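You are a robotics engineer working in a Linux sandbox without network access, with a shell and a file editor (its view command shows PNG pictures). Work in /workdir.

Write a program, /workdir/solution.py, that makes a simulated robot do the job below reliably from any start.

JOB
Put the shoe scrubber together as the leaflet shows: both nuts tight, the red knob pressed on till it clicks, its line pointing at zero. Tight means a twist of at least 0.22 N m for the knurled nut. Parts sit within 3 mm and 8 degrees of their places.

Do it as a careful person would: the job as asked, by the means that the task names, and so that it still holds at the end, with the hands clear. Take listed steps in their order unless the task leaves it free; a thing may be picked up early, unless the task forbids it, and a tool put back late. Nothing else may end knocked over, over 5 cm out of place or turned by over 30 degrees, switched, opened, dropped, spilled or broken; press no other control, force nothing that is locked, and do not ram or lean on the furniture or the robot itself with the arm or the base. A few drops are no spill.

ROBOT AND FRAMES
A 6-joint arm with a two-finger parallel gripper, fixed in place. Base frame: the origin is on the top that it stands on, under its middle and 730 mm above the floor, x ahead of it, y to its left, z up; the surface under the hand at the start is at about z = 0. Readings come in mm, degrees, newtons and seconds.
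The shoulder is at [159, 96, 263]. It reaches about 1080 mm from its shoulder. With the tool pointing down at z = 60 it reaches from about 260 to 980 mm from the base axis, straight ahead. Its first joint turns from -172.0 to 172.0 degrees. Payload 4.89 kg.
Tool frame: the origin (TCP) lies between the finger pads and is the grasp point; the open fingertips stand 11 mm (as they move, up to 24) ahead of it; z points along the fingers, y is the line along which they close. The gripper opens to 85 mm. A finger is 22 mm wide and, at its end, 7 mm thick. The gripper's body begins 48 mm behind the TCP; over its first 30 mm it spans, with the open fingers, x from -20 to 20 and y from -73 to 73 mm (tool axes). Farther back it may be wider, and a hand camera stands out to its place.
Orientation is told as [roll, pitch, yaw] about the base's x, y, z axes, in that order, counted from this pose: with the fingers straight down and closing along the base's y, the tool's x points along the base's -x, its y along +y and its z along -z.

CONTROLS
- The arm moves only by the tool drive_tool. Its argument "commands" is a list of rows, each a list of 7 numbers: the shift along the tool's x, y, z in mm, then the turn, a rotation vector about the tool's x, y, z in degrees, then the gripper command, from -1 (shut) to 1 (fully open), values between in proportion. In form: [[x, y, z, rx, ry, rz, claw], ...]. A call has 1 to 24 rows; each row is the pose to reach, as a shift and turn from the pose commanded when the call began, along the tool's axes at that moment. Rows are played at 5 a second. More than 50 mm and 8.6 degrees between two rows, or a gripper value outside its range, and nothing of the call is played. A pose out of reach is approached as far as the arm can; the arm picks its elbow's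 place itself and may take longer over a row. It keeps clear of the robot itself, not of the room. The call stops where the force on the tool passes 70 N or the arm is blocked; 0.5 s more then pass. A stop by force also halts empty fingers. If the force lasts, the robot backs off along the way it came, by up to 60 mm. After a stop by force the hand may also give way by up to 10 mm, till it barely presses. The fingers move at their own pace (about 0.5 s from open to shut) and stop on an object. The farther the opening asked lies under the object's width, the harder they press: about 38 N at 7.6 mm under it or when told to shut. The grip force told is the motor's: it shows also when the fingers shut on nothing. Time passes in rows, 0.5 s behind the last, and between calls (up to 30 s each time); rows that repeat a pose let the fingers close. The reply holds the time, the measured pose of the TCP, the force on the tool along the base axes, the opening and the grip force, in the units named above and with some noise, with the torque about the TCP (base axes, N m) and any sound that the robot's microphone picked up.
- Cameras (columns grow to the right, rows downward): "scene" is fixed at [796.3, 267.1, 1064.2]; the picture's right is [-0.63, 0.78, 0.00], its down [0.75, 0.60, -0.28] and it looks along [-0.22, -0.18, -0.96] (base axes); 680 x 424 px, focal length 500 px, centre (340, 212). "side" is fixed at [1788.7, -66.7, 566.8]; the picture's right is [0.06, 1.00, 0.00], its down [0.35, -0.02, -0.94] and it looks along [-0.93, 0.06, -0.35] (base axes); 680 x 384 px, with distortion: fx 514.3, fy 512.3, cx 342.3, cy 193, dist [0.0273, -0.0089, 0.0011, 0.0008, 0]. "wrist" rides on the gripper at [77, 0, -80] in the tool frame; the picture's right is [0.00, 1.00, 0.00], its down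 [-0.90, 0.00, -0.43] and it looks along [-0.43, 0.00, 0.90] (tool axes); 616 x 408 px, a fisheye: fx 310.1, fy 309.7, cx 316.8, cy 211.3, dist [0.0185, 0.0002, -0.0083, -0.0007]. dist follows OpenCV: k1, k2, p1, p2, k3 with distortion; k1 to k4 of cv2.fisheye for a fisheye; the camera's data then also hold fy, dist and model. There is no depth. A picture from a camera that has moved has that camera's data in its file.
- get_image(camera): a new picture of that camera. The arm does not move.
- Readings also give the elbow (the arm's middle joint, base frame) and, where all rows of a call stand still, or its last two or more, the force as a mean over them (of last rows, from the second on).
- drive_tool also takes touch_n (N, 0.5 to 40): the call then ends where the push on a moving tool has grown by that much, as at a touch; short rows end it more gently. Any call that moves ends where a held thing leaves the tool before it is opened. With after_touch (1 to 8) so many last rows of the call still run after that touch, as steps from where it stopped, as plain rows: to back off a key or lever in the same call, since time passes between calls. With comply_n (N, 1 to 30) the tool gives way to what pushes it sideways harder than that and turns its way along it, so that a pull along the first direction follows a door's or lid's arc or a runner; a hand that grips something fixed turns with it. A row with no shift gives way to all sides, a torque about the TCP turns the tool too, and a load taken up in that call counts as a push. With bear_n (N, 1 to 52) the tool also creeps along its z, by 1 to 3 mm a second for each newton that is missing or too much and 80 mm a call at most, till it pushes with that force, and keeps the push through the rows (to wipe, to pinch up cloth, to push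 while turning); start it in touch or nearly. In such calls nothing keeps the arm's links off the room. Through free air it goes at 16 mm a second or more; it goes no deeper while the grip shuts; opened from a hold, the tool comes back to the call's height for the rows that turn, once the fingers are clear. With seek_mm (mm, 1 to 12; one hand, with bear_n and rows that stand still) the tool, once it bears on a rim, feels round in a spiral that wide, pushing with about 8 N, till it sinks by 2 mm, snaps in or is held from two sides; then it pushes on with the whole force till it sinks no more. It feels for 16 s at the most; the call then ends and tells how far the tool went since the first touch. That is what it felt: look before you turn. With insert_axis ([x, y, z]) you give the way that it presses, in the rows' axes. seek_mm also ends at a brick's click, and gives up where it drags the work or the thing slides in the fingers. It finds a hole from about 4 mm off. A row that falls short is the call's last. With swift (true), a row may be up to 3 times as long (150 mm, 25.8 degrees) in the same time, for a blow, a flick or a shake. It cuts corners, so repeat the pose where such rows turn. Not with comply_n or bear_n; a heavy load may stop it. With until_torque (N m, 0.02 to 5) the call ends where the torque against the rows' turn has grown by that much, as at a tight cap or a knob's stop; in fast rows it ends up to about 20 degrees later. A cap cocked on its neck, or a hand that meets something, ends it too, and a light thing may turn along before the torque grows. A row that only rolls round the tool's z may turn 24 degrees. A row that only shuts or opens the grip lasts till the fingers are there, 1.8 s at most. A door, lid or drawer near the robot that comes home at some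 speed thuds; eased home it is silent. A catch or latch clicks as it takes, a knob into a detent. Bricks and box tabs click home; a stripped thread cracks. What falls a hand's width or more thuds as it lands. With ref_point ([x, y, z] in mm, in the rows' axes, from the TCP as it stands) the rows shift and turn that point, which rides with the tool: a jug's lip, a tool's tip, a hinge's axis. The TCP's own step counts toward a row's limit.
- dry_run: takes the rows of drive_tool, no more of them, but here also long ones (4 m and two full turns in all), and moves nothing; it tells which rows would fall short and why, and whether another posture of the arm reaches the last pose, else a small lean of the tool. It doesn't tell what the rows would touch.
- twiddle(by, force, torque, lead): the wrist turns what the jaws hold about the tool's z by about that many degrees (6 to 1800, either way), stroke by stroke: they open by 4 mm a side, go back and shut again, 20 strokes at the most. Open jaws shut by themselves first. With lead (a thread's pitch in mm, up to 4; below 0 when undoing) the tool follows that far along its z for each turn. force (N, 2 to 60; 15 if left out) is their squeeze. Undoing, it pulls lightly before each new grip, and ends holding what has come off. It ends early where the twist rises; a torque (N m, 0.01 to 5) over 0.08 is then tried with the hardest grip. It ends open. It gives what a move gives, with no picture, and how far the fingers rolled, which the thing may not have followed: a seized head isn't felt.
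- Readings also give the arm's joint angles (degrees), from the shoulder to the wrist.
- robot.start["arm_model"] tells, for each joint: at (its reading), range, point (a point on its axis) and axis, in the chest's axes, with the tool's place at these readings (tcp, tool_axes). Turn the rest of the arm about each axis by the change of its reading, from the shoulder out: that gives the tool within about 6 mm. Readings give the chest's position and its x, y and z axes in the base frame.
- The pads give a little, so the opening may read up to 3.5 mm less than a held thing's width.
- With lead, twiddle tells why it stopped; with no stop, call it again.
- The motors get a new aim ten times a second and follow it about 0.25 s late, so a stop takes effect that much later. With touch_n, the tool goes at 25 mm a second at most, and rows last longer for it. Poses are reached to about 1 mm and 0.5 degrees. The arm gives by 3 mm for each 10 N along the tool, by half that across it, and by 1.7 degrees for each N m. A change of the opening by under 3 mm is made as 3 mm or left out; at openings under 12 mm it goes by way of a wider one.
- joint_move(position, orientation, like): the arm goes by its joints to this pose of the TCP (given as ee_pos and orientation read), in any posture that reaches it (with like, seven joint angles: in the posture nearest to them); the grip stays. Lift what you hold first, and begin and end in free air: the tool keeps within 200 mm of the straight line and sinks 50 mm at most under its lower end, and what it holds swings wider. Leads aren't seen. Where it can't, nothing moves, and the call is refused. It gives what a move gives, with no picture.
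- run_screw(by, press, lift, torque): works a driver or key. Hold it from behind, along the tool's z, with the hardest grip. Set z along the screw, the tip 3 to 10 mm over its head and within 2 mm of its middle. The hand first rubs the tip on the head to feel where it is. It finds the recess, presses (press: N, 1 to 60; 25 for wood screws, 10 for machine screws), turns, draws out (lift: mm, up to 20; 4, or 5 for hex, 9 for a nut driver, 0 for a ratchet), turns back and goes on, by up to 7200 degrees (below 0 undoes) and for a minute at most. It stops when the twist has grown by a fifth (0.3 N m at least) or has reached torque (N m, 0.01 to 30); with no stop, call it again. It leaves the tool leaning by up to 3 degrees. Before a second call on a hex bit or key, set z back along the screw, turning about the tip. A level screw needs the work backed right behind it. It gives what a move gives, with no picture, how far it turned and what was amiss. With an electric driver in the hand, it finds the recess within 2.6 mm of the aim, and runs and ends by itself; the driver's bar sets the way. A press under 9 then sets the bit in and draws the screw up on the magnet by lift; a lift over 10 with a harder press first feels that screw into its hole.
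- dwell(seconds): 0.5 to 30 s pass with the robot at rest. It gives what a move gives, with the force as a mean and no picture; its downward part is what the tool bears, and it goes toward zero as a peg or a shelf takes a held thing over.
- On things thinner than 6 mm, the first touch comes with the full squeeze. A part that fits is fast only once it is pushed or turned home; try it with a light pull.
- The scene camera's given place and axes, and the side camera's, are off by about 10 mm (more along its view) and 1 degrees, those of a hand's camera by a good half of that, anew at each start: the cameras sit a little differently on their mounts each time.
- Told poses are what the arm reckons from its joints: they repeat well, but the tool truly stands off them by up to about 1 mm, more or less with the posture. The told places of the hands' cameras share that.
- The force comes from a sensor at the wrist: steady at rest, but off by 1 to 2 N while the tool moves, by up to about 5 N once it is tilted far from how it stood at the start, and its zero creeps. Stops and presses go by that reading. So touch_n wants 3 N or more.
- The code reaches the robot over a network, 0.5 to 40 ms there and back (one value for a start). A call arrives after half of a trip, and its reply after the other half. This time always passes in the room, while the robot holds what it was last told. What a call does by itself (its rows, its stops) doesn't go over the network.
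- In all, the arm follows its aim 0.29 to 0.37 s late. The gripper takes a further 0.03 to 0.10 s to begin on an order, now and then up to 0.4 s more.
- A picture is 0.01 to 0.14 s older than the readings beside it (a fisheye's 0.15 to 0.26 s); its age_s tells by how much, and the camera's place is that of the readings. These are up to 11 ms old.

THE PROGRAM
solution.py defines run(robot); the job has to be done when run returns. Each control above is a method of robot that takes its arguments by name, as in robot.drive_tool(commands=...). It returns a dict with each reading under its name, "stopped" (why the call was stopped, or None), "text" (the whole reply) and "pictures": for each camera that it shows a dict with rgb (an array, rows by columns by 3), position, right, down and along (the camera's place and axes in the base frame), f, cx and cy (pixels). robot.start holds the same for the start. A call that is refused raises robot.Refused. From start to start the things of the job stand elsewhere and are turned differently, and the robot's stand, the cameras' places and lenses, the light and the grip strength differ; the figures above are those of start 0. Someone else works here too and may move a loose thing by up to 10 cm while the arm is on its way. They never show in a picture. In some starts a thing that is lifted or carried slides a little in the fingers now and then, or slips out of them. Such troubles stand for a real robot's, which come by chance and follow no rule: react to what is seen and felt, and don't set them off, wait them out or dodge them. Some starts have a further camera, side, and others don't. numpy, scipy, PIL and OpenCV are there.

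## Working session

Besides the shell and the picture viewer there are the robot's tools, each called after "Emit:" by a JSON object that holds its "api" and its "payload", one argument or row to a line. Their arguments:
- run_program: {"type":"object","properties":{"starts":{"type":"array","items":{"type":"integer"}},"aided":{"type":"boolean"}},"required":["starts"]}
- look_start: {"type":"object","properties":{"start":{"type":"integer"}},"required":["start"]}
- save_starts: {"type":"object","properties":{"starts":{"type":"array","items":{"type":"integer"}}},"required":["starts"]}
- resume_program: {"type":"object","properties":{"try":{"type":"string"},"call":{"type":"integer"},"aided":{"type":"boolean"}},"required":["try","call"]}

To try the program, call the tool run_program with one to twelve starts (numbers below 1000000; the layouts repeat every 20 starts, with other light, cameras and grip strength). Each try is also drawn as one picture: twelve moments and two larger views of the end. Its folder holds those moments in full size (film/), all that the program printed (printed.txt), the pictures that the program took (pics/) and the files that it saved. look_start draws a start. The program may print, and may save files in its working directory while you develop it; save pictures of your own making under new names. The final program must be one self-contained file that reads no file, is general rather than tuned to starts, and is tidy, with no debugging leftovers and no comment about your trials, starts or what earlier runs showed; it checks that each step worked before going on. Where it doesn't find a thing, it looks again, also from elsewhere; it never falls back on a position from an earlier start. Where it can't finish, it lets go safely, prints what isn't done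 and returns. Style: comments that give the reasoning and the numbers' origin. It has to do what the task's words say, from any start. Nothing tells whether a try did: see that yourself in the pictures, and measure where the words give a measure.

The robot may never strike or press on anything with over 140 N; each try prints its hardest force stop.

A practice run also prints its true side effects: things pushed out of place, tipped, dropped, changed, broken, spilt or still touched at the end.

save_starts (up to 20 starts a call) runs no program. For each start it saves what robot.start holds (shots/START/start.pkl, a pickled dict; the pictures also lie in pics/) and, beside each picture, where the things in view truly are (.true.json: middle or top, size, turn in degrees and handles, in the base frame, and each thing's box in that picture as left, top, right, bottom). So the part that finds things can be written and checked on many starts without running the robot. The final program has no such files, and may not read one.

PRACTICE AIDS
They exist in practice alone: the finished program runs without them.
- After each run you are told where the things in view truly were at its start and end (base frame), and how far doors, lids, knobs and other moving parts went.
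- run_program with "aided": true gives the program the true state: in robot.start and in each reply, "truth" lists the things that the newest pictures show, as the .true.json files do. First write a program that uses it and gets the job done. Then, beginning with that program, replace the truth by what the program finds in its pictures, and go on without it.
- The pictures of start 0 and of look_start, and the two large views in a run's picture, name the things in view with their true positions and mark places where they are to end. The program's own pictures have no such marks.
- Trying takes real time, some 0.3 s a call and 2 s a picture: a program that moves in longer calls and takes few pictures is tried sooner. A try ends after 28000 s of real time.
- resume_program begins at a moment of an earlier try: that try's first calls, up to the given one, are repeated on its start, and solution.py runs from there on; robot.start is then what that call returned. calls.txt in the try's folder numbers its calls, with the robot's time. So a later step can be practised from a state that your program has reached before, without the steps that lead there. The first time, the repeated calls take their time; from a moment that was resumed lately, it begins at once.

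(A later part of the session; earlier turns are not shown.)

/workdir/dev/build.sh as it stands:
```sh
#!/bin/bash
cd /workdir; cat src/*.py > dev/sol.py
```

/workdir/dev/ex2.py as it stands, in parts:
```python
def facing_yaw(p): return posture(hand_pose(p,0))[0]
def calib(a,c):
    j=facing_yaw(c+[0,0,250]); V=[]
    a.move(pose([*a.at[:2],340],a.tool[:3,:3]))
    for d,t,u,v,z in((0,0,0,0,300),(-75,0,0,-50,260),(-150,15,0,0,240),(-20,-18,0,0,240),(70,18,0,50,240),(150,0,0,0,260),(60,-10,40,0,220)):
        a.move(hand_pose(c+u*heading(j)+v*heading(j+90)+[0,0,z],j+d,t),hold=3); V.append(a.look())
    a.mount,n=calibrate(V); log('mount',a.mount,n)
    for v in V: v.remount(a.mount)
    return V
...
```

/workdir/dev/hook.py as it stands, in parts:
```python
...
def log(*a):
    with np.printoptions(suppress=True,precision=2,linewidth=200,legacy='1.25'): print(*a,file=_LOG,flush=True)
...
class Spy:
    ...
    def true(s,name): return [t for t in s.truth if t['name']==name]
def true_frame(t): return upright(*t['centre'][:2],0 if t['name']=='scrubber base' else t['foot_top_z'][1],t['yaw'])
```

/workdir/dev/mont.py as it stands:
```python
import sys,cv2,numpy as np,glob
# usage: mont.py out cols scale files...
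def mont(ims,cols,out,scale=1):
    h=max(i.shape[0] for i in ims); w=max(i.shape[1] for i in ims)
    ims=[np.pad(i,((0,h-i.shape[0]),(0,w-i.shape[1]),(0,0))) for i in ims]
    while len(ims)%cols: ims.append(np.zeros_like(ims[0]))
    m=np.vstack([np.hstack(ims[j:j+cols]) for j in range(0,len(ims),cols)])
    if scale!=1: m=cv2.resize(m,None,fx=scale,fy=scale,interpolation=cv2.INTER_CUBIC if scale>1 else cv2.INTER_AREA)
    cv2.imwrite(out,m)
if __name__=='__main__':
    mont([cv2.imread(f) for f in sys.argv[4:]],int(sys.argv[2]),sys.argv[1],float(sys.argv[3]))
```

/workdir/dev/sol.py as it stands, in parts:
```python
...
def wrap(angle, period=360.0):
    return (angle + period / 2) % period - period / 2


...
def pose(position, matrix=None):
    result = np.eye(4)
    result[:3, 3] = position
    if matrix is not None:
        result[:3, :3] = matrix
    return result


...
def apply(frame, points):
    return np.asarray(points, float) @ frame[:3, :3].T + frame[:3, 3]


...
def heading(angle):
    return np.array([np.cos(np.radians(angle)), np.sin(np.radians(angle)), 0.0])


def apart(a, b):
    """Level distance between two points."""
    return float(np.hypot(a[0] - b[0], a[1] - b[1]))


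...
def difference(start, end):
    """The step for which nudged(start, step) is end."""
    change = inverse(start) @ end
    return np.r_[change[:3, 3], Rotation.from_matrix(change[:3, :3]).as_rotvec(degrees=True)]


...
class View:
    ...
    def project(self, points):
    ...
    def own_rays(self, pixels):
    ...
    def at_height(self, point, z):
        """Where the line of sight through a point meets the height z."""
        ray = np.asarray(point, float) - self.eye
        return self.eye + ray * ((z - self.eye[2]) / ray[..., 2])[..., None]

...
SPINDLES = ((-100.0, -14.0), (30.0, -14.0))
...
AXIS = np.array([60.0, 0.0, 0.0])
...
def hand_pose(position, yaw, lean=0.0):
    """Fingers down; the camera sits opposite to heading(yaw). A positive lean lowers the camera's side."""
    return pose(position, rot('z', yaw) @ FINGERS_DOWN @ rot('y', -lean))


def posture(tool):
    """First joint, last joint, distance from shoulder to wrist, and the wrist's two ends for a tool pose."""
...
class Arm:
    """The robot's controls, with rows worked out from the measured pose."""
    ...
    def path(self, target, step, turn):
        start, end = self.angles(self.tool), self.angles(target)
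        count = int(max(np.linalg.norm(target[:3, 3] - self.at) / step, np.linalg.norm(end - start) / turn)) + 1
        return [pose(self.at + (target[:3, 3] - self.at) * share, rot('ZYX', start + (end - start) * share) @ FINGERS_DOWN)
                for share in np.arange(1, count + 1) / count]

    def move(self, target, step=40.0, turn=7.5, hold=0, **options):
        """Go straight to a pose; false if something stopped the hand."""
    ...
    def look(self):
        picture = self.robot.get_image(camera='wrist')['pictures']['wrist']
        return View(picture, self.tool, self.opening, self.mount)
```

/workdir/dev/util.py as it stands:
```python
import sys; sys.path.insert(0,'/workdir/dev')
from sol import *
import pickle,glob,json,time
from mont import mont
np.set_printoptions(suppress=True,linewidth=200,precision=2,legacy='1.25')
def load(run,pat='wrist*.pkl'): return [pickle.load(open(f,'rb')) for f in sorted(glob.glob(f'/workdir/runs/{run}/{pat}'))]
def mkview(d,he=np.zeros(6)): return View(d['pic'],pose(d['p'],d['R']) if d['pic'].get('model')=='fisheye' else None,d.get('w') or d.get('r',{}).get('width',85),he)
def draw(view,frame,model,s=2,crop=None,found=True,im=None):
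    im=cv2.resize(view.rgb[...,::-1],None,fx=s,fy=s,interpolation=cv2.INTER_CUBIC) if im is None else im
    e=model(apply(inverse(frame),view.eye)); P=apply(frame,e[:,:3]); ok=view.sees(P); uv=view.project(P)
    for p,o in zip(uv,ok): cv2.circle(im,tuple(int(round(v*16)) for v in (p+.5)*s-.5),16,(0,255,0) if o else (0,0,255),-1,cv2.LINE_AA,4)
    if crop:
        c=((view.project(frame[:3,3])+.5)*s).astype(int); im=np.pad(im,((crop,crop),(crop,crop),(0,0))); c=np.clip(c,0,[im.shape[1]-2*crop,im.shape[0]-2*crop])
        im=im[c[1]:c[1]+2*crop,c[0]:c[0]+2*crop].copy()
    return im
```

View /workdir/tmp/m.png

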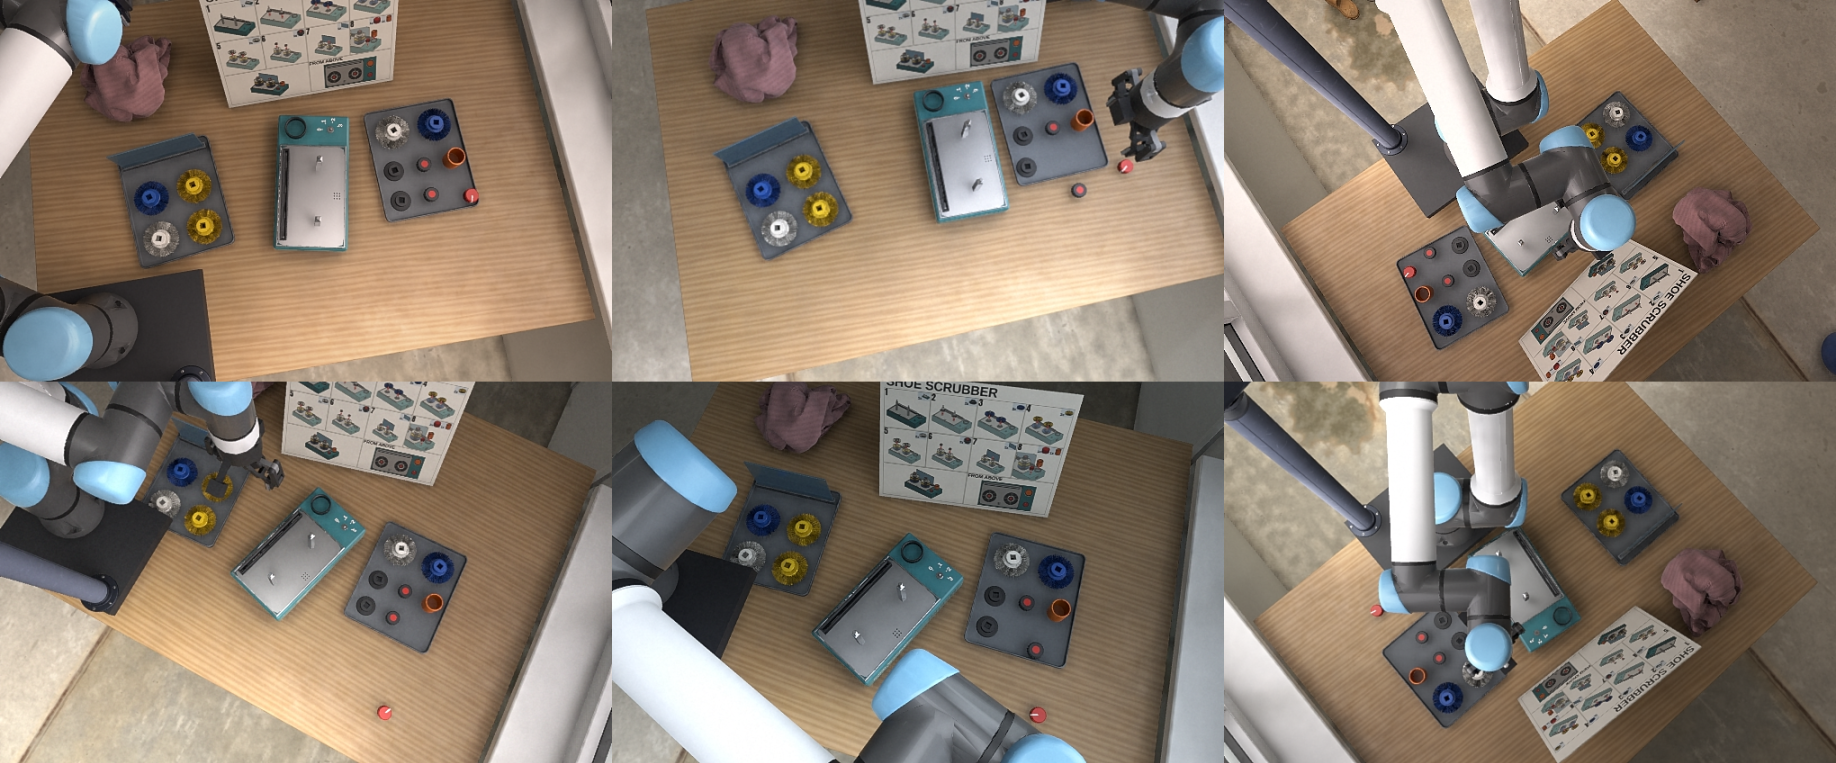

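```bash
cd /workdir; cat > dev/ex5.py <<'E'
def dry(a,T,via=()):
    rows=[[*map(float,difference(a.tool,p)),a.claw] for p in [*via,T]]
    return a.robot.r.dry_run(commands=rows)
def run(robot):
    global ALL
    robot=Spy(robot); a=Arm(robot)
    ALL={}
    for t in robot.start['truth']: ALL.setdefault(t['name'],[]).append(t)
    B=true_frame(ALL['scrubber base'][0])
    a.move(pose([*a.at[:2],340],a.tool[:3,:3]))
    log(robot.start['arm_model'])
    S=apply(B,[*SPINDLES[0],0])
    r=apart(S,AXIS); log('S',S,r)
    if r<300:
        for rr in (r,200,230,260):
            P=AXIS+(S-AXIS)*rr/r
            for z in (125,170,235):
                j=facing_yaw(P+[0,0,z])
                for d in (-135,-45,45,135,):
                    x=dry(a,hand_pose(P+[0,0,z],j+d)); log(rr,z,d,x['text'][:400])
    W=min(ALL['white brush disc'],key=lambda t:apart(t['centre'],AXIS)); c=true_frame(W)[:3,3]
    if apart(c,AXIS)<260:
        az=np.degrees(np.arctan2(c[1],c[0]-60)); log('W',c,apart(c,AXIS),az)
        for yaw in (az-45,az,az+135,az+180):
            for lean in (0,8,16,24):
                s=1 if abs(wrap(yaw-az))<90 else -1
                x=dry(a,hand_pose(c+[0,0,12],yaw,s*lean),[hand_pose(c+[0,0,250]+100*heading(az),yaw,s*lean)]); log(round(yaw-az),lean,x['text'][:400])
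E
bash dev/build.sh; cat dev/sol.py dev/hook.py dev/ex2.py dev/ex5.py > solution.py
```

```text
(no output)
```

Emit:
{"api": "run_program", "payload": {
  "starts": [18,15],
  "aided": true
}}

```text
start 18: the program ran to its end; ended at 1 s after 49 calls; force stops 0; side effects: none; picture: runs/009_start18/film.png
truly, at the start (base frame, mm): scrubber base middle [324.0, 39.0, 82.0], turned -8.0 degrees; seal collar middle [317.0, -190.0, 11.0], turned -80.0 degrees; blue brush disc middle [346.0, 460.0, 17.0], turned -79.0 degrees; yellow brush disc middle [243.0, 355.0, 17.0], turned -99.0 degrees; white brush disc middle [413.0, -207.0, 17.0], turned -70.0 degrees; seal collar middle [242.0, -190.0, 11.0], turned -105.0 degrees; blue brush disc middle [413.0, -313.0, 17.0], turned -105.0 degrees; yellow brush disc middle [345.0, 354.0, 17.0], turned -86.0 degrees; white brush disc middle [244.0, 461.0, 17.0], turned -113.0 degrees; splash guard middle [437.0, 406.0, 59.0], turned -91.0 degrees; soap cup middle [317.0, -333.0, 27.0], turned -90.0 degrees; knurled nut middle [317.0, -262.0, 15.0], turned -90.0 degrees; knurled nut middle [242.0, -262.0, 15.0], turned -90.0 degrees; speed knob middle [102.0, -310.0, 10.0], turned 165.0 degrees; dark parts tray middle [335.0, -260.0, 6.0], turned -90.0 degrees; shoe scrubber leaflet middle [650.0, 29.0, 133.0], turned -94.0 degrees
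truly, at the end (base frame, mm): scrubber base middle [324.0, 39.0, 82.0], turned -8.0 degrees; seal collar middle [317.0, -190.0, 11.0], turned -80.0 degrees; blue brush disc middle [346.0, 460.0, 17.0], turned -79.0 degrees; yellow brush disc middle [243.0, 355.0, 17.0], turned -99.0 degrees; white brush disc middle [413.0, -207.0, 17.0], turned -70.0 degrees; seal collar middle [242.0, -190.0, 11.0], turned -105.0 degrees; blue brush disc middle [413.0, -313.0, 17.0], turned -105.0 degrees; yellow brush disc middle [345.0, 354.0, 17.0], turned -86.0 degrees; white brush disc middle [244.0, 461.0, 17.0], turned -113.0 degrees; splash guard middle [437.0, 406.0, 59.0], turned -91.0 degrees; soap cup middle [317.0, -333.0, 27.0], turned -90.0 degrees; knurled nut middle [317.0, -262.0, 15.0], turned -90.0 degrees; knurled nut middle [242.0, -262.0, 15.0], turned -90.0 degrees; speed knob middle [102.0, -310.0, 10.0], turned 165.0 degrees; dark parts tray middle [335.0, -260.0, 6.0], turned -90.0 degrees; shoe scrubber leaflet middle [650.0, 29.0, 133.0], turned -94.0 degrees

start 15: the program ran to its end; ended at 1 s after 17 calls; force stops 0; side effects: none; picture: runs/009_start15/film.png
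truly, at the start (base frame, mm): scrubber base middle [167.0, -517.0, 82.0], turned -25.0 degrees; seal collar middle [267.0, -740.0, 11.0], turned -80.0 degrees; blue brush disc middle [295.0, -148.0, 17.0], turned -76.0 degrees; yellow brush disc middle [197.0, -258.0, 17.0], turned -96.0 degrees; white brush disc middle [363.0, -757.0, 17.0], turned -70.0 degrees; seal collar middle [192.0, -740.0, 11.0], turned -105.0 degrees; blue brush disc middle [363.0, -863.0, 17.0], turned -105.0 degrees; yellow brush disc middle [299.0, -254.0, 17.0], turned -83.0 degrees; white brush disc middle [193.0, -152.0, 17.0], turned -110.0 degrees; splash guard middle [389.0, -198.0, 59.0], turned -88.0 degrees; soap cup middle [267.0, -883.0, 27.0], turned -90.0 degrees; knurled nut middle [267.0, -812.0, 15.0], turned -90.0 degrees; knurled nut middle [167.0, -853.0, 15.0], turned 45.0 degrees; speed knob middle [35.0, -888.0, 10.0], turned 16.0 degrees
truly, at the end (base frame, mm): scrubber base middle [167.0, -517.0, 82.0], turned -25.0 degrees; seal collar middle [267.0, -740.0, 11.0], turned -80.0 degrees; blue brush disc middle [295.0, -148.0, 17.0], turned -76.0 degrees; yellow brush disc middle [197.0, -258.0, 17.0], turned -96.0 degrees; white brush disc middle [363.0, -757.0, 17.0], turned -70.0 degrees; seal collar middle [192.0, -740.0, 11.0], turned -105.0 degrees; blue brush disc middle [363.0, -863.0, 17.0], turned -105.0 degrees; yellow brush disc middle [299.0, -254.0, 17.0], turned -83.0 degrees; white brush disc middle [193.0, -152.0, 17.0], turned -110.0 degrees; splash guard middle [389.0, -198.0, 59.0], turned -88.0 degrees; soap cup middle [267.0, -883.0, 27.0], turned -90.0 degrees; knurled nut middle [267.0, -812.0, 15.0], turned -90.0 degrees; knurled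 nut middle [167.0, -853.0, 15.0], turned 45.0 degrees; speed knob middle [35.0, -888.0, 10.0], turned 16.0 degrees
```

```bash
cd /workdir; cut -c1-420 runs/009_start18/log.txt | awk 'NR<=3 || NR%2==0'; echo; cut -c1-420 runs/009_start15/log.txt | tail -n +3
```

```text
  #1 drive 1  t 0.8 [413.8, -122.0, 339.9] [0.0, 0.0, 0.0] F [-0.4, 0.1, -0.7] Tz -0.02 w 85.2 0.0 j6 -40.0  
{'at': [-40.01, -17.92, 0.0, 121.89, 103.93, 90.04, -39.99], 'range': [[-170.0, 170.0], [-95.0, 112.0], [0.0, 0.0], [2.0, 164.0], [-66.0, 273.0], [-170.0, 170.0], [-175.0, 175.0]], 'point': [[60.0, 0.0, 0.0], [148.7, 105.7, 0.0], [148.7, 105.7, 0.0], [-35.7, 89.4, 404.4], [255.7, -155.1, 309.8], [337.4, -57.8, 309.8], [413.9, -122.1, 209.7]], 'axis': [[0.0, 0.0, 1.0], [0.6429, 0.766, 0.0], [0.0, 0.0, 0.0], [0.6429, 0
S [223.02  39.05   0.  ] 167.63727468725745
167.63727468725745 125 -135 would fall short: row 1 (row 1: the arm would meet the robot's body; short by 78.0 mm and 41.0 degrees; no clear posture reaches the last pose from here; it does with the tool turned by [-15.0, -1.0, 0.0] degrees about the base axes)
167.63727468725745 125 45 would fall short: row 1 (row 1: the arm would meet the robot's body; short by 66.0 mm and 1.0 degrees; no clear posture reaches the last pose from here; it does with the tool turned by [-23.0, 19.0, 0.0] degrees about the base axes)
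167.63727468725745 170 -135 would fall short: row 1 (row 1: the arm would meet the robot's body; short by 77.0 mm and 45.0 degrees; no clear posture reaches the last pose from here; it does with the tool turned by [-12.0, 10.0, 0.0] degrees about the base axes)
167.63727468725745 170 45 would fall short: row 1 (row 1: the arm would meet the robot's body; short by 47.0 mm and 1.0 degrees; no clear posture reaches the last pose from here; it does with the tool turned by [-12.0, 10.0, 0.0] degrees about the base axes)
167.63727468725745 235 -135 would fall short: row 1 (row 1: the arm would meet the robot's body; short by 60.0 mm and 39.0 degrees; no clear posture reaches the last pose from here; it does with the tool turned by [-15.0, -1.0, 0.0] degrees about the base axes)
167.63727468725745 235 45 would fall short: row 1 (row 1: the arm would meet the robot's body; short by 37.0 mm and 1.0 degrees; no clear posture reaches the last pose from here; it does with the tool turned by [-15.0, -1.0, 0.0] degrees about the base axes)
200 125 -135 would fall short: row 1 (row 1: the arm would meet the robot's body; short by 47.0 mm and 24.0 degrees; another posture of the arm reaches the last pose)
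200 125 45 would fall short: row 1 (row 1: the arm would meet the robot's body; short by 47.0 mm and 2.0 degrees; another posture of the arm reaches the last pose)
200 170 -135 every row is in reach
200 170 45 every row is in reach
200 235 -135 every row is in reach
200 235 45 every row is in reach
230 125 -135 would fall short: row 1 (row 1: the arm would meet the robot's body; short by 22.0 mm and 11.0 degrees; no clear posture reaches the last pose from here; it does with the tool turned by [14.0, 6.0, 0.0] degrees about the base axes)
230 125 45 would fall short: row 1 (row 1: the arm would meet the robot's body; short by 22.0 mm and 2.0 degrees; no clear posture reaches the last pose from here; it does with the tool turned by [-14.0, 6.0, 0.0] degrees about the base axes)
230 170 -135 every row is in reach
230 170 45 every row is in reach
230 235 -135 every row is in reach
230 235 45 every row is in reach
260 125 -135 every row is in reach
260 125 45 every row is in reach
260 170 -135 every row is in reach
260 170 45 every row is in reach
260 235 -135 every row is in reach
260 235 45 every row is in reach

S [  70.45 -487.43    0.  ] 487.5385444315093
W [ 193. -152.   30.] 201.97277044195835 -48.81407483429036
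-45 0 would fall short: row 2 (row 2: the arm would meet the robot's body; short by 104.0 mm and 0.0 degrees; no clear posture reaches the last pose from here)
-45 8 would fall short: row 2 (row 2: the arm would meet the robot's body; short by 132.0 mm and 0.0 degrees; no clear posture reaches the last pose from here)
-45 16 would fall short: row 2 (row 2: the arm would meet the robot's body; short by 160.0 mm and 0.0 degrees; no clear posture reaches the last pose from here)
-45 24 would fall short: row 1, 2 (row 1: the arm would meet the robot's body; short by 529.0 mm and 79.0 degrees; no clear posture reaches the last pose from here)
0 0 would fall short: row 2 (row 2: the arm would meet the robot's body; short by 104.0 mm and 0.0 degrees; no clear posture reaches the last pose from here; it does with the tool turned by [2.0, 30.0, 0.0] degrees about the base axes)
0 8 would fall short: row 2 (row 2: the arm would meet the robot's body; short by 139.0 mm and 0.0 degrees; no clear posture reaches the last pose from here)
0 16 would fall short: row 1, 2 (row 1: the arm would meet the robot's body; short by 506.0 mm and 40.0 degrees; no clear posture reaches the last pose from here)
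0 24 would fall short: row 1, 2 (row 1: the arm would meet the robot's body; short by 526.0 mm and 45.0 degrees; no clear posture reaches the last pose from here)
135 0 would fall short: row 2 (row 2: the arm would meet the robot's body; short by 104.0 mm and 0.0 degrees; no clear posture reaches the last pose from here)
135 8 would fall short: row 2 (row 2: the arm would meet the robot's body; short by 132.0 mm and 0.0 degrees; no clear posture reaches the last pose from here)
135 16 would fall short: row 2 (row 2: the arm would meet the robot's body; short by 160.0 mm and 0.0 degrees; no clear posture reaches the last pose from here)
135 24 would fall short: row 2 (row 2: the arm would meet the robot's body; short by 187.0 mm and 0.0 degrees; no clear posture reaches the last pose from here)
180 0 would fall short: row 1, 2 (row 1: joint 6 at its end (1 is at the shoulder); short by 270.0 mm and 55.0 degrees; no clear posture reaches the last pose from here; it does with the tool turned by [2.0, 30.0, 0.0] degrees about the base axes)
180 8 would fall short: row 1, 2 (row 1: joint 6 at its end (1 is at the shoulder); short by 276.0 mm and 57.0 degrees; no clear posture reaches the last pose from here)
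180 16 would fall short: row 1, 2 (row 1: joint 6 at its end (1 is at the shoulder); short by 280.0 mm and 57.0 degrees; no clear posture reaches the last pose from here)
180 24 would fall short: row 1, 2 (row 1: joint 6 at its end (1 is at the shoulder); short by 281.0 mm and 59.0 degrees; no clear posture reaches the last pose from here)
```

```bash
cd /workdir; python3 - <<'E'
import json,glob,numpy as np
for s in range(20):
    T={}
    for f in sorted(glob.glob(f'shots/{s}/pics/*.true.json')):
        d=json.load(open(f))
        d=d if isinstance(d,list) else d.get('things',d)
        for t in d: T[(t['name'],tuple(t['centre']))]=t
    L=list(T.values())
    def g(n): return [t for t in L if t['name']==n]
    def r(t): return int(np.hypot(t['centre'][0]-60,t['centre'][1]))
    w=min(g('white brush disc'),key=r)
    print(s,'white',w['centre'][:2],[r(t) for t in g('white brush disc')],'blue',[r(t) for t in g('blue brush disc')],'yel',[r(t) for t in g('yellow brush disc')],'col',[r(t) for t in g('seal collar')],'nut',[r(t) for t in g('knurled nut')],'knob',[r(t) for t in g('speed knob')],'cup',[r(t) for t in g('soap cup')])
E
cat > dev/ex5.py <<'E'
def dry(a,T,via=()):
    rows=[[*map(float,difference(a.tool,p)),a.claw] for p in [*via,T]]
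    return a.robot.r.dry_run(commands=rows)
def run(robot):
    global ALL
    robot=Spy(robot); a=Arm(robot)
    ALL={}
    for t in robot.start['truth']: ALL.setdefault(t['name'],[]).append(t)
    B=true_frame(ALL['scrubber base'][0])
    calib(a,B[:3,3])
    W=min(ALL['white brush disc'],key=lambda t:apart(t['centre'],AXIS)); c=true_frame(W)[:3,3]
    a.move(pose([*a.at[:2],300],a.tool[:3,:3]))
    for p,yaw,lean in (([330,-150,250],180,0),([300,-200,200],150,0),([230,-330,200],100,0),([220,-260,130],100,0),([260,-150,150],-30,-20),([330,-150,250],-30,0)):
        if abs(posture(hand_pose(p,yaw))[1])>170: log('skip'); continue
        a.move(hand_pose(p,yaw,lean),hold=3); a.look()
    az=np.degrees(np.arctan2(c[1],c[0]-60)); log('W',c,apart(c,AXIS),az)
    for yaw in (-90,-70,-50,-30,-10,10):
        for lean in (-16,-20,-24,-28,-32):
            G=hand_pose(c+[0,0,12],yaw,lean)
            x=dry(a,G,[hand_pose(c+[0,0,150]+100*heading(yaw),yaw,lean)]); log(yaw,lean,round(posture(G)[2]),x['text'][18:130])
E
cat dev/sol.py dev/hook.py dev/ex2.py dev/ex5.py > solution.py
```

```text
0 white [312.0, 152.0] [294, 838] blue [788, 306] yel [750, 695] col [391, 476] nut [391, 490] knob [526] cup [404]
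1 white [338.0, 139.0] [310, 869] blue [822, 294] yel [780, 727] col [407, 480] nut [393, 467] knob [518] cup [392]
2 white [239.0, -115.0] [788, 212] blue [298, 886] yel [292, 359] col [738, 717] nut [806, 788] knob [877] cup [874]
3 white [250.0, 332.0] [382, 981] blue [953, 341] yel [881, 849] col [475, 552] nut [448, 601] knob [558] cup [431]
4 white [307.0, 165.0] [297, 859] blue [797, 288] yel [781, 712] col [393, 467] nut [383, 458] knob [587] cup [386]
5 white [338.0, 139.0] [310, 893] blue [858, 294] yel [798, 758] col [407, 493] nut [393, 497] knob [469] cup [392]
6 white [241.0, 331.0] [377, 957] blue [905, 342] yel [871, 813] col [471, 541] nut [447, 698] knob [508] cup [434]
7 white [235.0, -105.0] [792, 204] blue [291, 888] yel [281, 349] col [738, 716] nut [806, 791] knob [786] cup [873]
8 white [326.0, 136.0] [298, 896] blue [835, 278] yel [817, 750] col [395, 466] nut [378, 638] knob [565] cup [376]
9 white [420.0, -241.0] [433, 450] blue [502, 487] yel [356, 419] col [340, 277] nut [380, 320] knob [391] cup [428]
10 white [187.0, -147.0] [813, 194] blue [268, 913] yel [285, 340] col [767, 752] nut [837, 823] knob [896] cup [906]
11 white [243.0, 337.0] [383, 960] blue [899, 345] yel [881, 814] col [476, 545] nut [451, 543] knob [607] cup [436]
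12 white [193.0, -152.0] [815, 201] blue [282, 914] yel [288, 348] col [788, 680] nut [837, 816] knob [846] cup [906]
13 white [220.0, -118.0] [839, 198] blue [282, 928] yel [281, 345] col [774, 740] nut [837, 806] knob [881] cup [901]
14 white [188.0, -150.0] [833, 197] blue [274, 933] yel [286, 344] col [787, 770] nut [857, 875] knob [818] cup [926]
15 white [193.0, -152.0] [815, 201] blue [277, 914] yel [292, 348] col [768, 751] nut [837, 859] knob [888] cup [906]
16 white [243.0, 332.0] [379, 978] blue [930, 341] yel [888, 835] col [472, 541] nut [447, 573] knob [682] cup [432]
17 white [205.0, -141.0] [830, 202] blue [286, 927] yel [283, 348] col [778, 740] nut [846, 834] knob [880] cup [914]
18 white [413.0, -207.0] [409, 496] blue [541, 471] yel [399, 454] col [319, 263] nut [367, 319] knob [312] cup [420]
19 white [338.0, 138.0] [310, 890] blue [838, 294] yel [803, 746] col [407, 479] nut [392, 488] knob [568] cup [390]
```

Emit:
{"api": "run_program", "payload": {
  "starts": [12],
  "aided": true
}}

```text
start 12: the program ran to its end; ended at 47 s after 55 calls; force stops 0; side effects: none; picture: runs/010_start12/film.png
truly, at the start (base frame, mm): scrubber base middle [234.0, -498.0, 82.0], turned 171.0 degrees; seal collar middle [200.0, -776.0, 11.0], turned 38.0 degrees; blue brush disc middle [295.0, -156.0, 17.0], turned -81.0 degrees; yellow brush disc middle [188.0, -258.0, 17.0], turned -101.0 degrees; white brush disc middle [363.0, -757.0, 17.0], turned -70.0 degrees; seal collar middle [229.0, -659.0, 7.0], turned -126.0 degrees; blue brush disc middle [363.0, -863.0, 17.0], turned -105.0 degrees; yellow brush disc middle [290.0, -262.0, 17.0], turned -88.0 degrees; white brush disc middle [193.0, -152.0, 17.0], turned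 -115.0 degrees; splash guard middle [384.0, -213.0, 59.0], turned -93.0 degrees; soap cup middle [267.0, -883.0, 27.0], turned -90.0 degrees; knurled nut middle [267.0, -812.0, 15.0], turned -90.0 degrees; knurled nut middle [85.0, -816.0, 11.0], turned -87.0 degrees; speed knob middle [14.0, -845.0, 10.0], turned 145.0 degrees; dark brush tray middle [272.0, -208.0, 9.0], turned -93.0 degrees; shoe scrubber leaflet middle [609.0, -541.0, 133.0], turned -87.0 degrees
truly, at the end (base frame, mm): scrubber base middle [234.0, -498.0, 82.0], turned 171.0 degrees; seal collar middle [200.0, -776.0, 11.0], turned 38.0 degrees; blue brush disc middle [295.0, -156.0, 17.0], turned -81.0 degrees; yellow brush disc middle [188.0, -258.0, 17.0], turned -101.0 degrees; white brush disc middle [363.0, -757.0, 17.0], turned -70.0 degrees; seal collar middle [229.0, -659.0, 7.0], turned -126.0 degrees; blue brush disc middle [363.0, -863.0, 17.0], turned -105.0 degrees; yellow brush disc middle [290.0, -262.0, 17.0], turned -88.0 degrees; white brush disc middle [193.0, -152.0, 17.0], turned -115.0 degrees; splash guard middle [384.0, -213.0, 59.0], turned -93.0 degrees; soap cup middle [267.0, -883.0, 27.0], turned -90.0 degrees; knurled nut middle [267.0, -812.0, 15.0], turned -90.0 degrees; knurled nut middle [85.0, -816.0, 11.0], turned -87.0 degrees; speed knob middle [14.0, -845.0, 10.0], turned 145.0 degrees; dark brush tray middle [272.0, -208.0, 9.0], turned -93.0 degrees; pink t-shirt middle [599.0, -136.0, 46.0], its own corners (two of the hem, then the upper outer ends) [[697.0, -179.0, 2.0], [665.0, -160.0, 2.0], [695.0, -97.0, 31.0], [694.0, -110.0, 4.0]], the middle of its top edge [540.0, -115.0, 79.0], 12% lying open
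```

```bash
cd /workdir; grep -v '^  #' runs/010_start12/log.txt | cut -c1-120; grep STOP runs/010_start12/log.txt | cut -c1-300; python3 - <<'E'
import sys; sys.path.insert(0,'dev')
from util import *
D=load('010_start12')
mont([d['pic']['rgb'][...,::-1].copy() for d in D[7:]],3,'tmp/m.png')
print([(d['p']) for d in D[7:]])
E
```

```text
mount [ 3.29  9.32 -0.52  0.23 -0.08  0.42] 1142
skip
skip
W [ 193. -152.   30.] 201.97277044195835 -48.81407483429036
-90 -16 128 row 2 (row 2: the arm would meet the robot's body; short by 94.0 mm and 0.0 degrees; no clear posture reache
-90 -20 146 row 2 (row 2: the arm would meet the robot's body; short by 94.0 mm and 0.0 degrees; no clear posture reache
-90 -24 164 row 2 (row 2: the arm would meet the robot's body; short by 96.0 mm and 0.0 degrees; no clear posture reache
-90 -28 181 row 2 (row 2: the arm would meet the robot's body; short by 96.0 mm and 0.0 degrees; no clear posture reache
-90 -32 199 row 2 (row 2: the arm would meet the robot's body; short by 96.0 mm and 0.0 degrees; no clear posture reache
-70 -16 138 row 2 (row 2: the arm would meet the robot's body; short by 69.0 mm and 0.0 degrees; no clear posture reache
-70 -20 158 row 2 (row 2: the arm would meet the robot's body; short by 69.0 mm and 0.0 degrees; no clear posture reache
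-70 -24 177 row 2 (row 2: the arm would meet the robot's body; short by 69.0 mm and 0.0 degrees; no clear posture reache
-70 -28 196 row 2 (row 2: the arm would meet the robot's body; short by 69.0 mm and 0.0 degrees; no clear posture reache
-70 -32 214 row 2 (row 2: the arm would meet the robot's body; short by 69.0 mm and 0.0 degrees; no clear posture reache
-50 -16 141 row 2 (row 2: the arm would meet the robot's body; short by 32.0 mm and 0.0 degrees; no clear posture reache
-50 -20 161 row 2 (row 2: the arm would meet the robot's body; short by 31.0 mm and 0.0 degrees; no clear posture reache
-50 -24 180 row 2 (row 2: the arm would meet the robot's body; short by 29.0 mm and 0.0 degrees; no clear posture reache
-50 -28 199 row 2 (row 2: the arm would meet the robot's body; short by 27.0 mm and 0.0 degrees; no clear posture reache
-50 -32 218 row 2 (row 2: the arm would meet the robot's body; short by 23.0 mm and 0.0 degrees; no clear posture reache
-30 -16 136 row 2 (row 2: the arm would meet the robot's body; short by 17.0 mm and 0.0 degrees; no clear posture reache
-30 -20 155 ach
-30 -24 173 ach
-30 -28 192 ach
-30 -32 210 ach
-10 -16 123 row 2 (row 2: the arm would meet the robot's body; short by 33.0 mm and 0.0 degrees; no clear posture reache
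-10 -20 140 row 2 (row 2: the arm would meet the robot's body; short by 11.0 mm and 0.0 degrees; no clear posture reache
-10 -24 157 ach
-10 -28 174 ach
-10 -32 191 ach
10 -16 105 row 2 (row 2: the arm would meet the robot's body; short by 60.0 mm and 0.0 degrees; another posture of the a
10 -20 119 row 2 (row 2: the arm would meet the robot's body; short by 44.0 mm and 0.0 degrees; no clear posture reaches
10 -24 132 row 2 (row 2: the arm would meet the robot's body; short by 23.0 mm and 0.0 degrees; no clear posture reaches
10 -28 147 ach
10 -32 161 ach
[array([ 330.8, -149.9,  249.9]), array([ 300. , -200.2,  199.9]), array([ 260.9, -149.9,  150. ]), array([ 329.4, -149.7,  249.9])]
```

View /workdir/tmp/m.png

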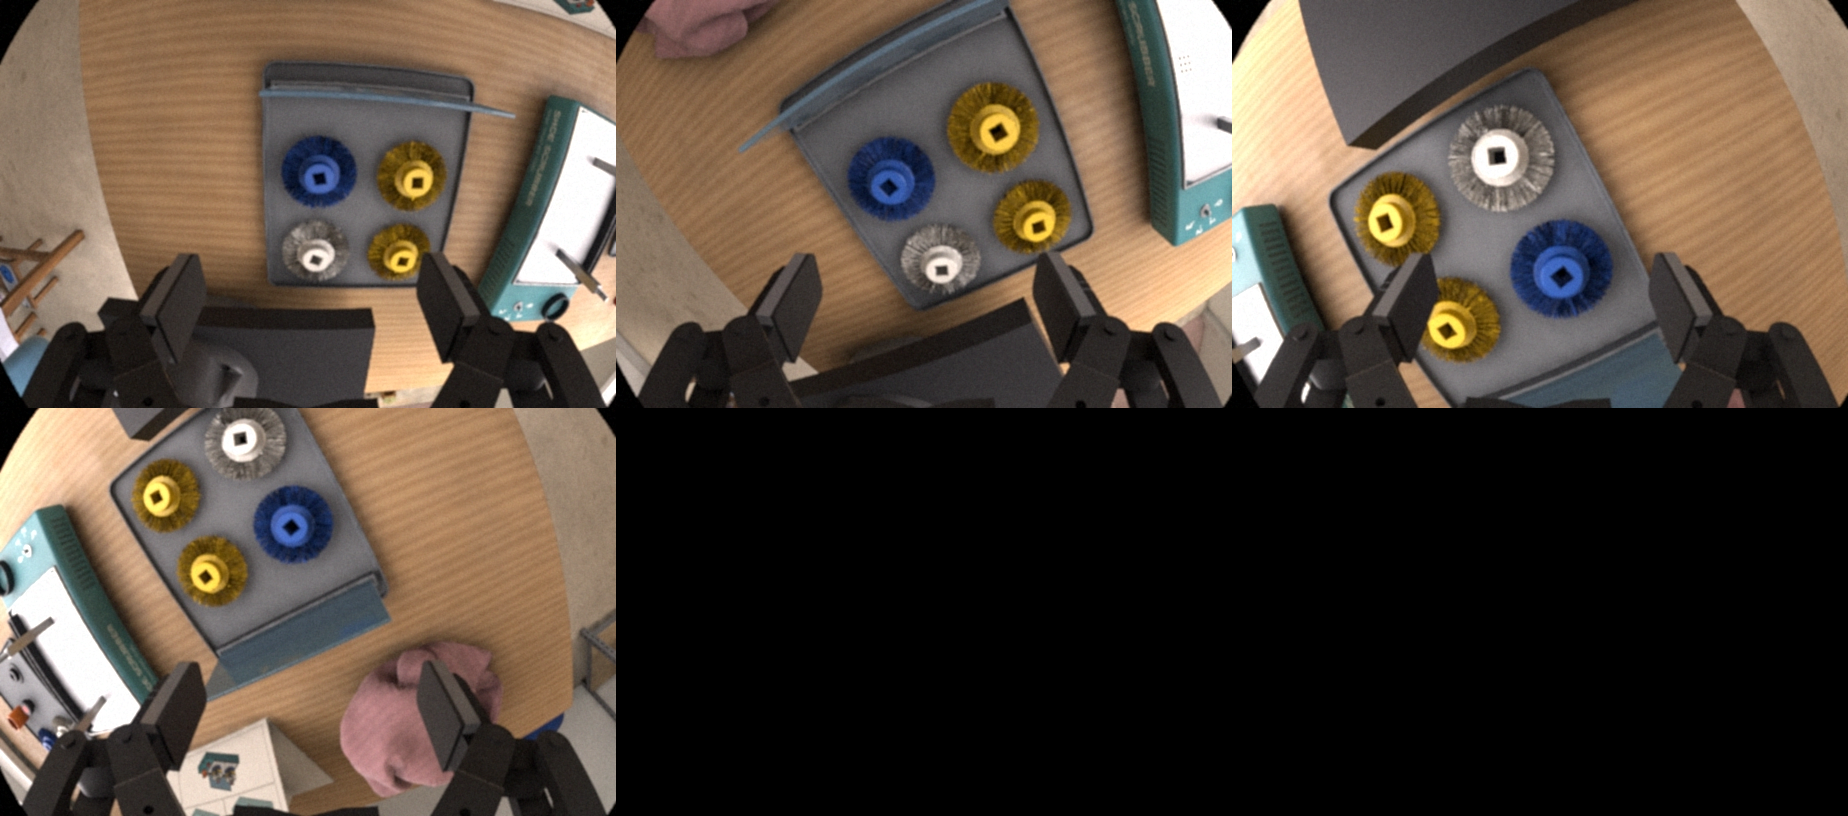

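```bash
cd /workdir; python3 - <<'E'
import sys; sys.path.insert(0,'dev')
from util import *
D=load('010_start12'); he=np.array([3.29,9.32,-0.52,0.23,-0.08,0.42])
V=[mkview(d,he) for d in D[7:]]
def tri(obs):
    A=np.zeros((3,3));b=np.zeros(3)
    for v,uv in obs:
        r=v.frame[:3,:3]@v.own_rays(np.array(uv,float)); M=np.eye(3)-np.outer(r,r); A+=M;b+=M@v.eye
    p=np.linalg.solve(A,b); return p,[v.project(p)-uv for v,uv in obs]
print(tri([(V[0],(374,329)),(V[2],(118,145)),(V[3],(133,32)),(V[1],(1033-616,314))]))
print(tri([(V[0],(373,311)),(V[2],(140,148)),(V[3],(146,32)),(V[1],(1025-616,298))]))
for uv in ((190,82),(300,25),(380,-0)):
    r=V[2].frame[:3,:3]@V[2].own_rays(np.array(uv,float)); print([V[2].at_height(V[2].eye+r,z) for z in (60,80)])
E
```

```text
(array([ 150.1 , -215.41,   96.07]), [array([ 1.34, -4.01]), array([-0.45,  0.31]), array([-2.17, -1.31]), array([-1.55,  3.39])])
(array([ 149.03, -215.66,   70.19]), [array([-0.83, -1.23]), array([-0.81, -0.03]), array([-0.71,  0.26]), array([0.27, 0.77])])
[array([ 126.65, -166.11,   60.  ]), array([ 137.38, -162.11,   80.  ])]
[array([132.11, -83.77,  60.  ]), array([142.27, -88.36,  80.  ])]
[array([140.18, -24.9 ,  60.  ]), array([149.49, -35.63,  80.  ])]
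```

```bash
cd /workdir; cat dev/ex4.py; grep -n "touch\|seek\|bear" runs/008_start4/log.txt | cut -c1-330 | head -12
```

```text
def run(robot):
    global ALL
    robot=Spy(robot); a=Arm(robot); ALL={t['name']:robot.true(t['name']) for t in robot.truth}
    B=true_frame(ALL['scrubber base'][0]); V=calib(a,B[:3,3])
    F=fit_edges(V,base_edges,B,[5,5,3,.01,.01,2],(5,4,3,2)); log('base',F.at,F.yaw,F.share); B=F.frame
    held=pick(a,'seal collar',0,collar_edges,[3,3,2,.01,.01,5],8)
    def tgt(dx,dy,z,dyaw,s=0):
        c=[B@upright(SPINDLES[s][0]+dx,SPINDLES[s][1]+dy,z,dyaw+q)@inverse(held) for q in(0,90,180,270)]
        return min(c,key=lambda t:abs(posture(t)[1]))
    a.move(tgt(0,0,200,0)); a.move(tgt(0,0,184,0),hold=3); a.settle(tgt(0,0,184,0)); v=a.look()
    F=fit_edges([v],base_edges,B,[1,1,.5,.05,.05,.2]); log('base local',difference(B,F.frame),F.share); B=F.frame
    for mode in('t20','bear','seek','comply'):
      for o in((0,0,0),(1,0,0),(-1,1,0),(0,-1.6,0),(0,0,6),(1,1,-10)):
        t=tgt(o[0],o[1],182,o[2]); a.move(t,hold=2); v=a.look()
        H=fit_edges([v],collar_edges,a.tool@held,[1,1,.2,.1,.1,3]); sh=difference(a.tool@held,H.frame); held=inverse(a.tool)@H.frame
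        t=tgt(o[0],o[1],182,o[2]); a.settle(t); p0=difference(B@upright(*SPINDLES[0],0),a.tool@held)[:2]; t0=a.reply['time']
        end=pose(a.at-[0,0,42],a.tool[:3,:3])
        if mode=='t20': a.move(end,step=3,touch_n=20)
        elif mode=='comply': a.move(end,step=3,touch_n=15,comply_n=1.5)
        else:
            a.move(end,step=3,touch_n=5)
            if a.stopped:
                if mode=='bear': a.play([a.tool]*6,bear_n=15)
                else: a.play([a.tool]*3,bear_n=10,seek_mm=3)
        log('TRY',mode,o,'slid',sh[[0,1,5]],'from',p0,'to',difference(B@upright(*SPINDLES[0],0),a.tool@held)[:3],(a.stopped or '')[:100 if mode=='seek' else 20],a.force,'%.1fs'%(a.reply['time']-t0))
        a.move(pose(a.at*[1,1,0]+[0,0,t[2,3]],a.tool[:3,:3]),step=10,hold=2)
    v=a.look(); F=fit_edges([v],base_edges,B,[1,1,.5,.05,.05,.2]); log('base local',difference(B,F.frame),F.share); B=F.frame
    t=tgt(0,0,182,0); a.move(t,hold=2); a.settle(t)
    a.move(tgt(0,0,95,0),step=4,touch_n=20); log('DEEP',difference(B@upright(*SPINDLES[0],0),a.tool@held)[:3],a.at,a.stopped); a.look()
    a.set_opening(50,5); a.look()
    a.move(pose([*a.at[:2],230],a.tool[:3,:3]),hold=2); a.look()
40:  #35 drive 15 {'touch_n': 20} t 55.9 [554.9, -23.7, 156.5] [0.3, -0.4, -1.8] F [3.1, 1.7, 1.6] Tz 0.04 w 30.1 46.3 j6 -16.8  
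46:  #40 drive 15 {'touch_n': 20} t 64.2 [555.5, -23.7, 155.4] [0.2, -0.2, -2.4] F [-0.5, -0.1, 0.4] Tz 0.0 w 30.1 46.6 j6 -16.2  
52:  #45 drive 15 {'touch_n': 20} t 72.5 [555.0, -23.6, 157.1] [0.4, -0.6, -2.2] F [5.7, 2.9, 2.4] Tz 0.06 w 30.1 46.8 j6 -16.5  
57:  #49 drive 15 {'touch_n': 20} t 79.3 [555.4, -24.0, 168.9] [0.3, -0.3, -2.2] F [-2.0, 2.1, -1.1] Tz 0.01 w 30.1 47.1 j6 -16.5 STOP stopped in row 14: the force on the tool changed by as much as was asked; the commanded pose now lies on the row's line, as far along as the tool got {'stopped in row 14': "the force on the tool 
63:  #54 drive 15 {'touch_n': 20} t 87.1 [555.1, -24.1, 170.1] [0.2, -0.3, 4.2] F [0.1, 0.0, 1.3] Tz 0.01 w 30.1 46.7 j6 -22.8 STOP stopped in row 15: the force on the tool changed by as much as was asked; the commanded pose now lies on the row's line, as far along as the tool got {'stopped in row 15': "the force on the tool cha
70:  #60 drive 15 {'touch_n': 20} t 96.4 [555.3, -23.6, 170.3] [-0.4, -0.3, -10.8] F [1.0, -3.0, 0.9] Tz 0.06 w 30.1 46.9 j6 -7.4 STOP stopped in row 14: the force on the tool changed by as much as was asked; the commanded pose now lies on the row's line, as far along as the tool got {'stopped in row 14': "the force on the tool 
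76:  #65 drive 15 {'touch_n': 5} t 103.9 [554.5, -23.9, 169.4] [0.3, -0.4, -1.5] F [0.3, -0.1, -0.7] Tz 0.03 w 30.1 47.3 j6 -17.1 STOP stopped in row 13: the force on the tool changed by as much as was asked; the commanded pose now lies on the row's line, as far along as the tool got {'stopped in row 13': "the force on the tool 
77:  #66 drive 6 {'bear_n': 15} t 105.8 [554.7, -23.8, 147.1] [0.2, -0.3, -1.5] F [2.64, 1.54, 1.15] Tz 0.03 w 30.1 46.5 j6 -17.1  
78:TRY bear (0, 0, 0) slid [ 0.24 -0.1   0.61] from [-0.22  0.59] to [  0.48   0.21 131.32]  [2.64 1.54 1.15] 4.9s
83:  #71 drive 15 {'touch_n': 5} t 113.7 [555.1, -23.1, 169.6] [0.0, -0.5, -1.5] F [-0.8, -0.4, -0.5] Tz 0.0 w 30.1 46.8 j6 -16.9 STOP stopped in row 12: the force on the tool changed by as much as was asked; the commanded pose now lies on the row's line, as far along as the tool got {'stopped in row 12': "the force on the tool 
84:  #72 drive 6 {'bear_n': 15} t 115.6 [555.1, -23.5, 138.0] [0.0, -0.5, -1.5] F [-0.13, -0.64, -0.06] Tz 0.02 w 30.1 46.7 j6 -17.0  
85:TRY bear (1, 0, 0) slid [-0.26 -0.07 -0.08] from [1.6  0.29] to [  1.05  -0.18 122.22]  [-0.13 -0.64 -0.06] 4.9s
```

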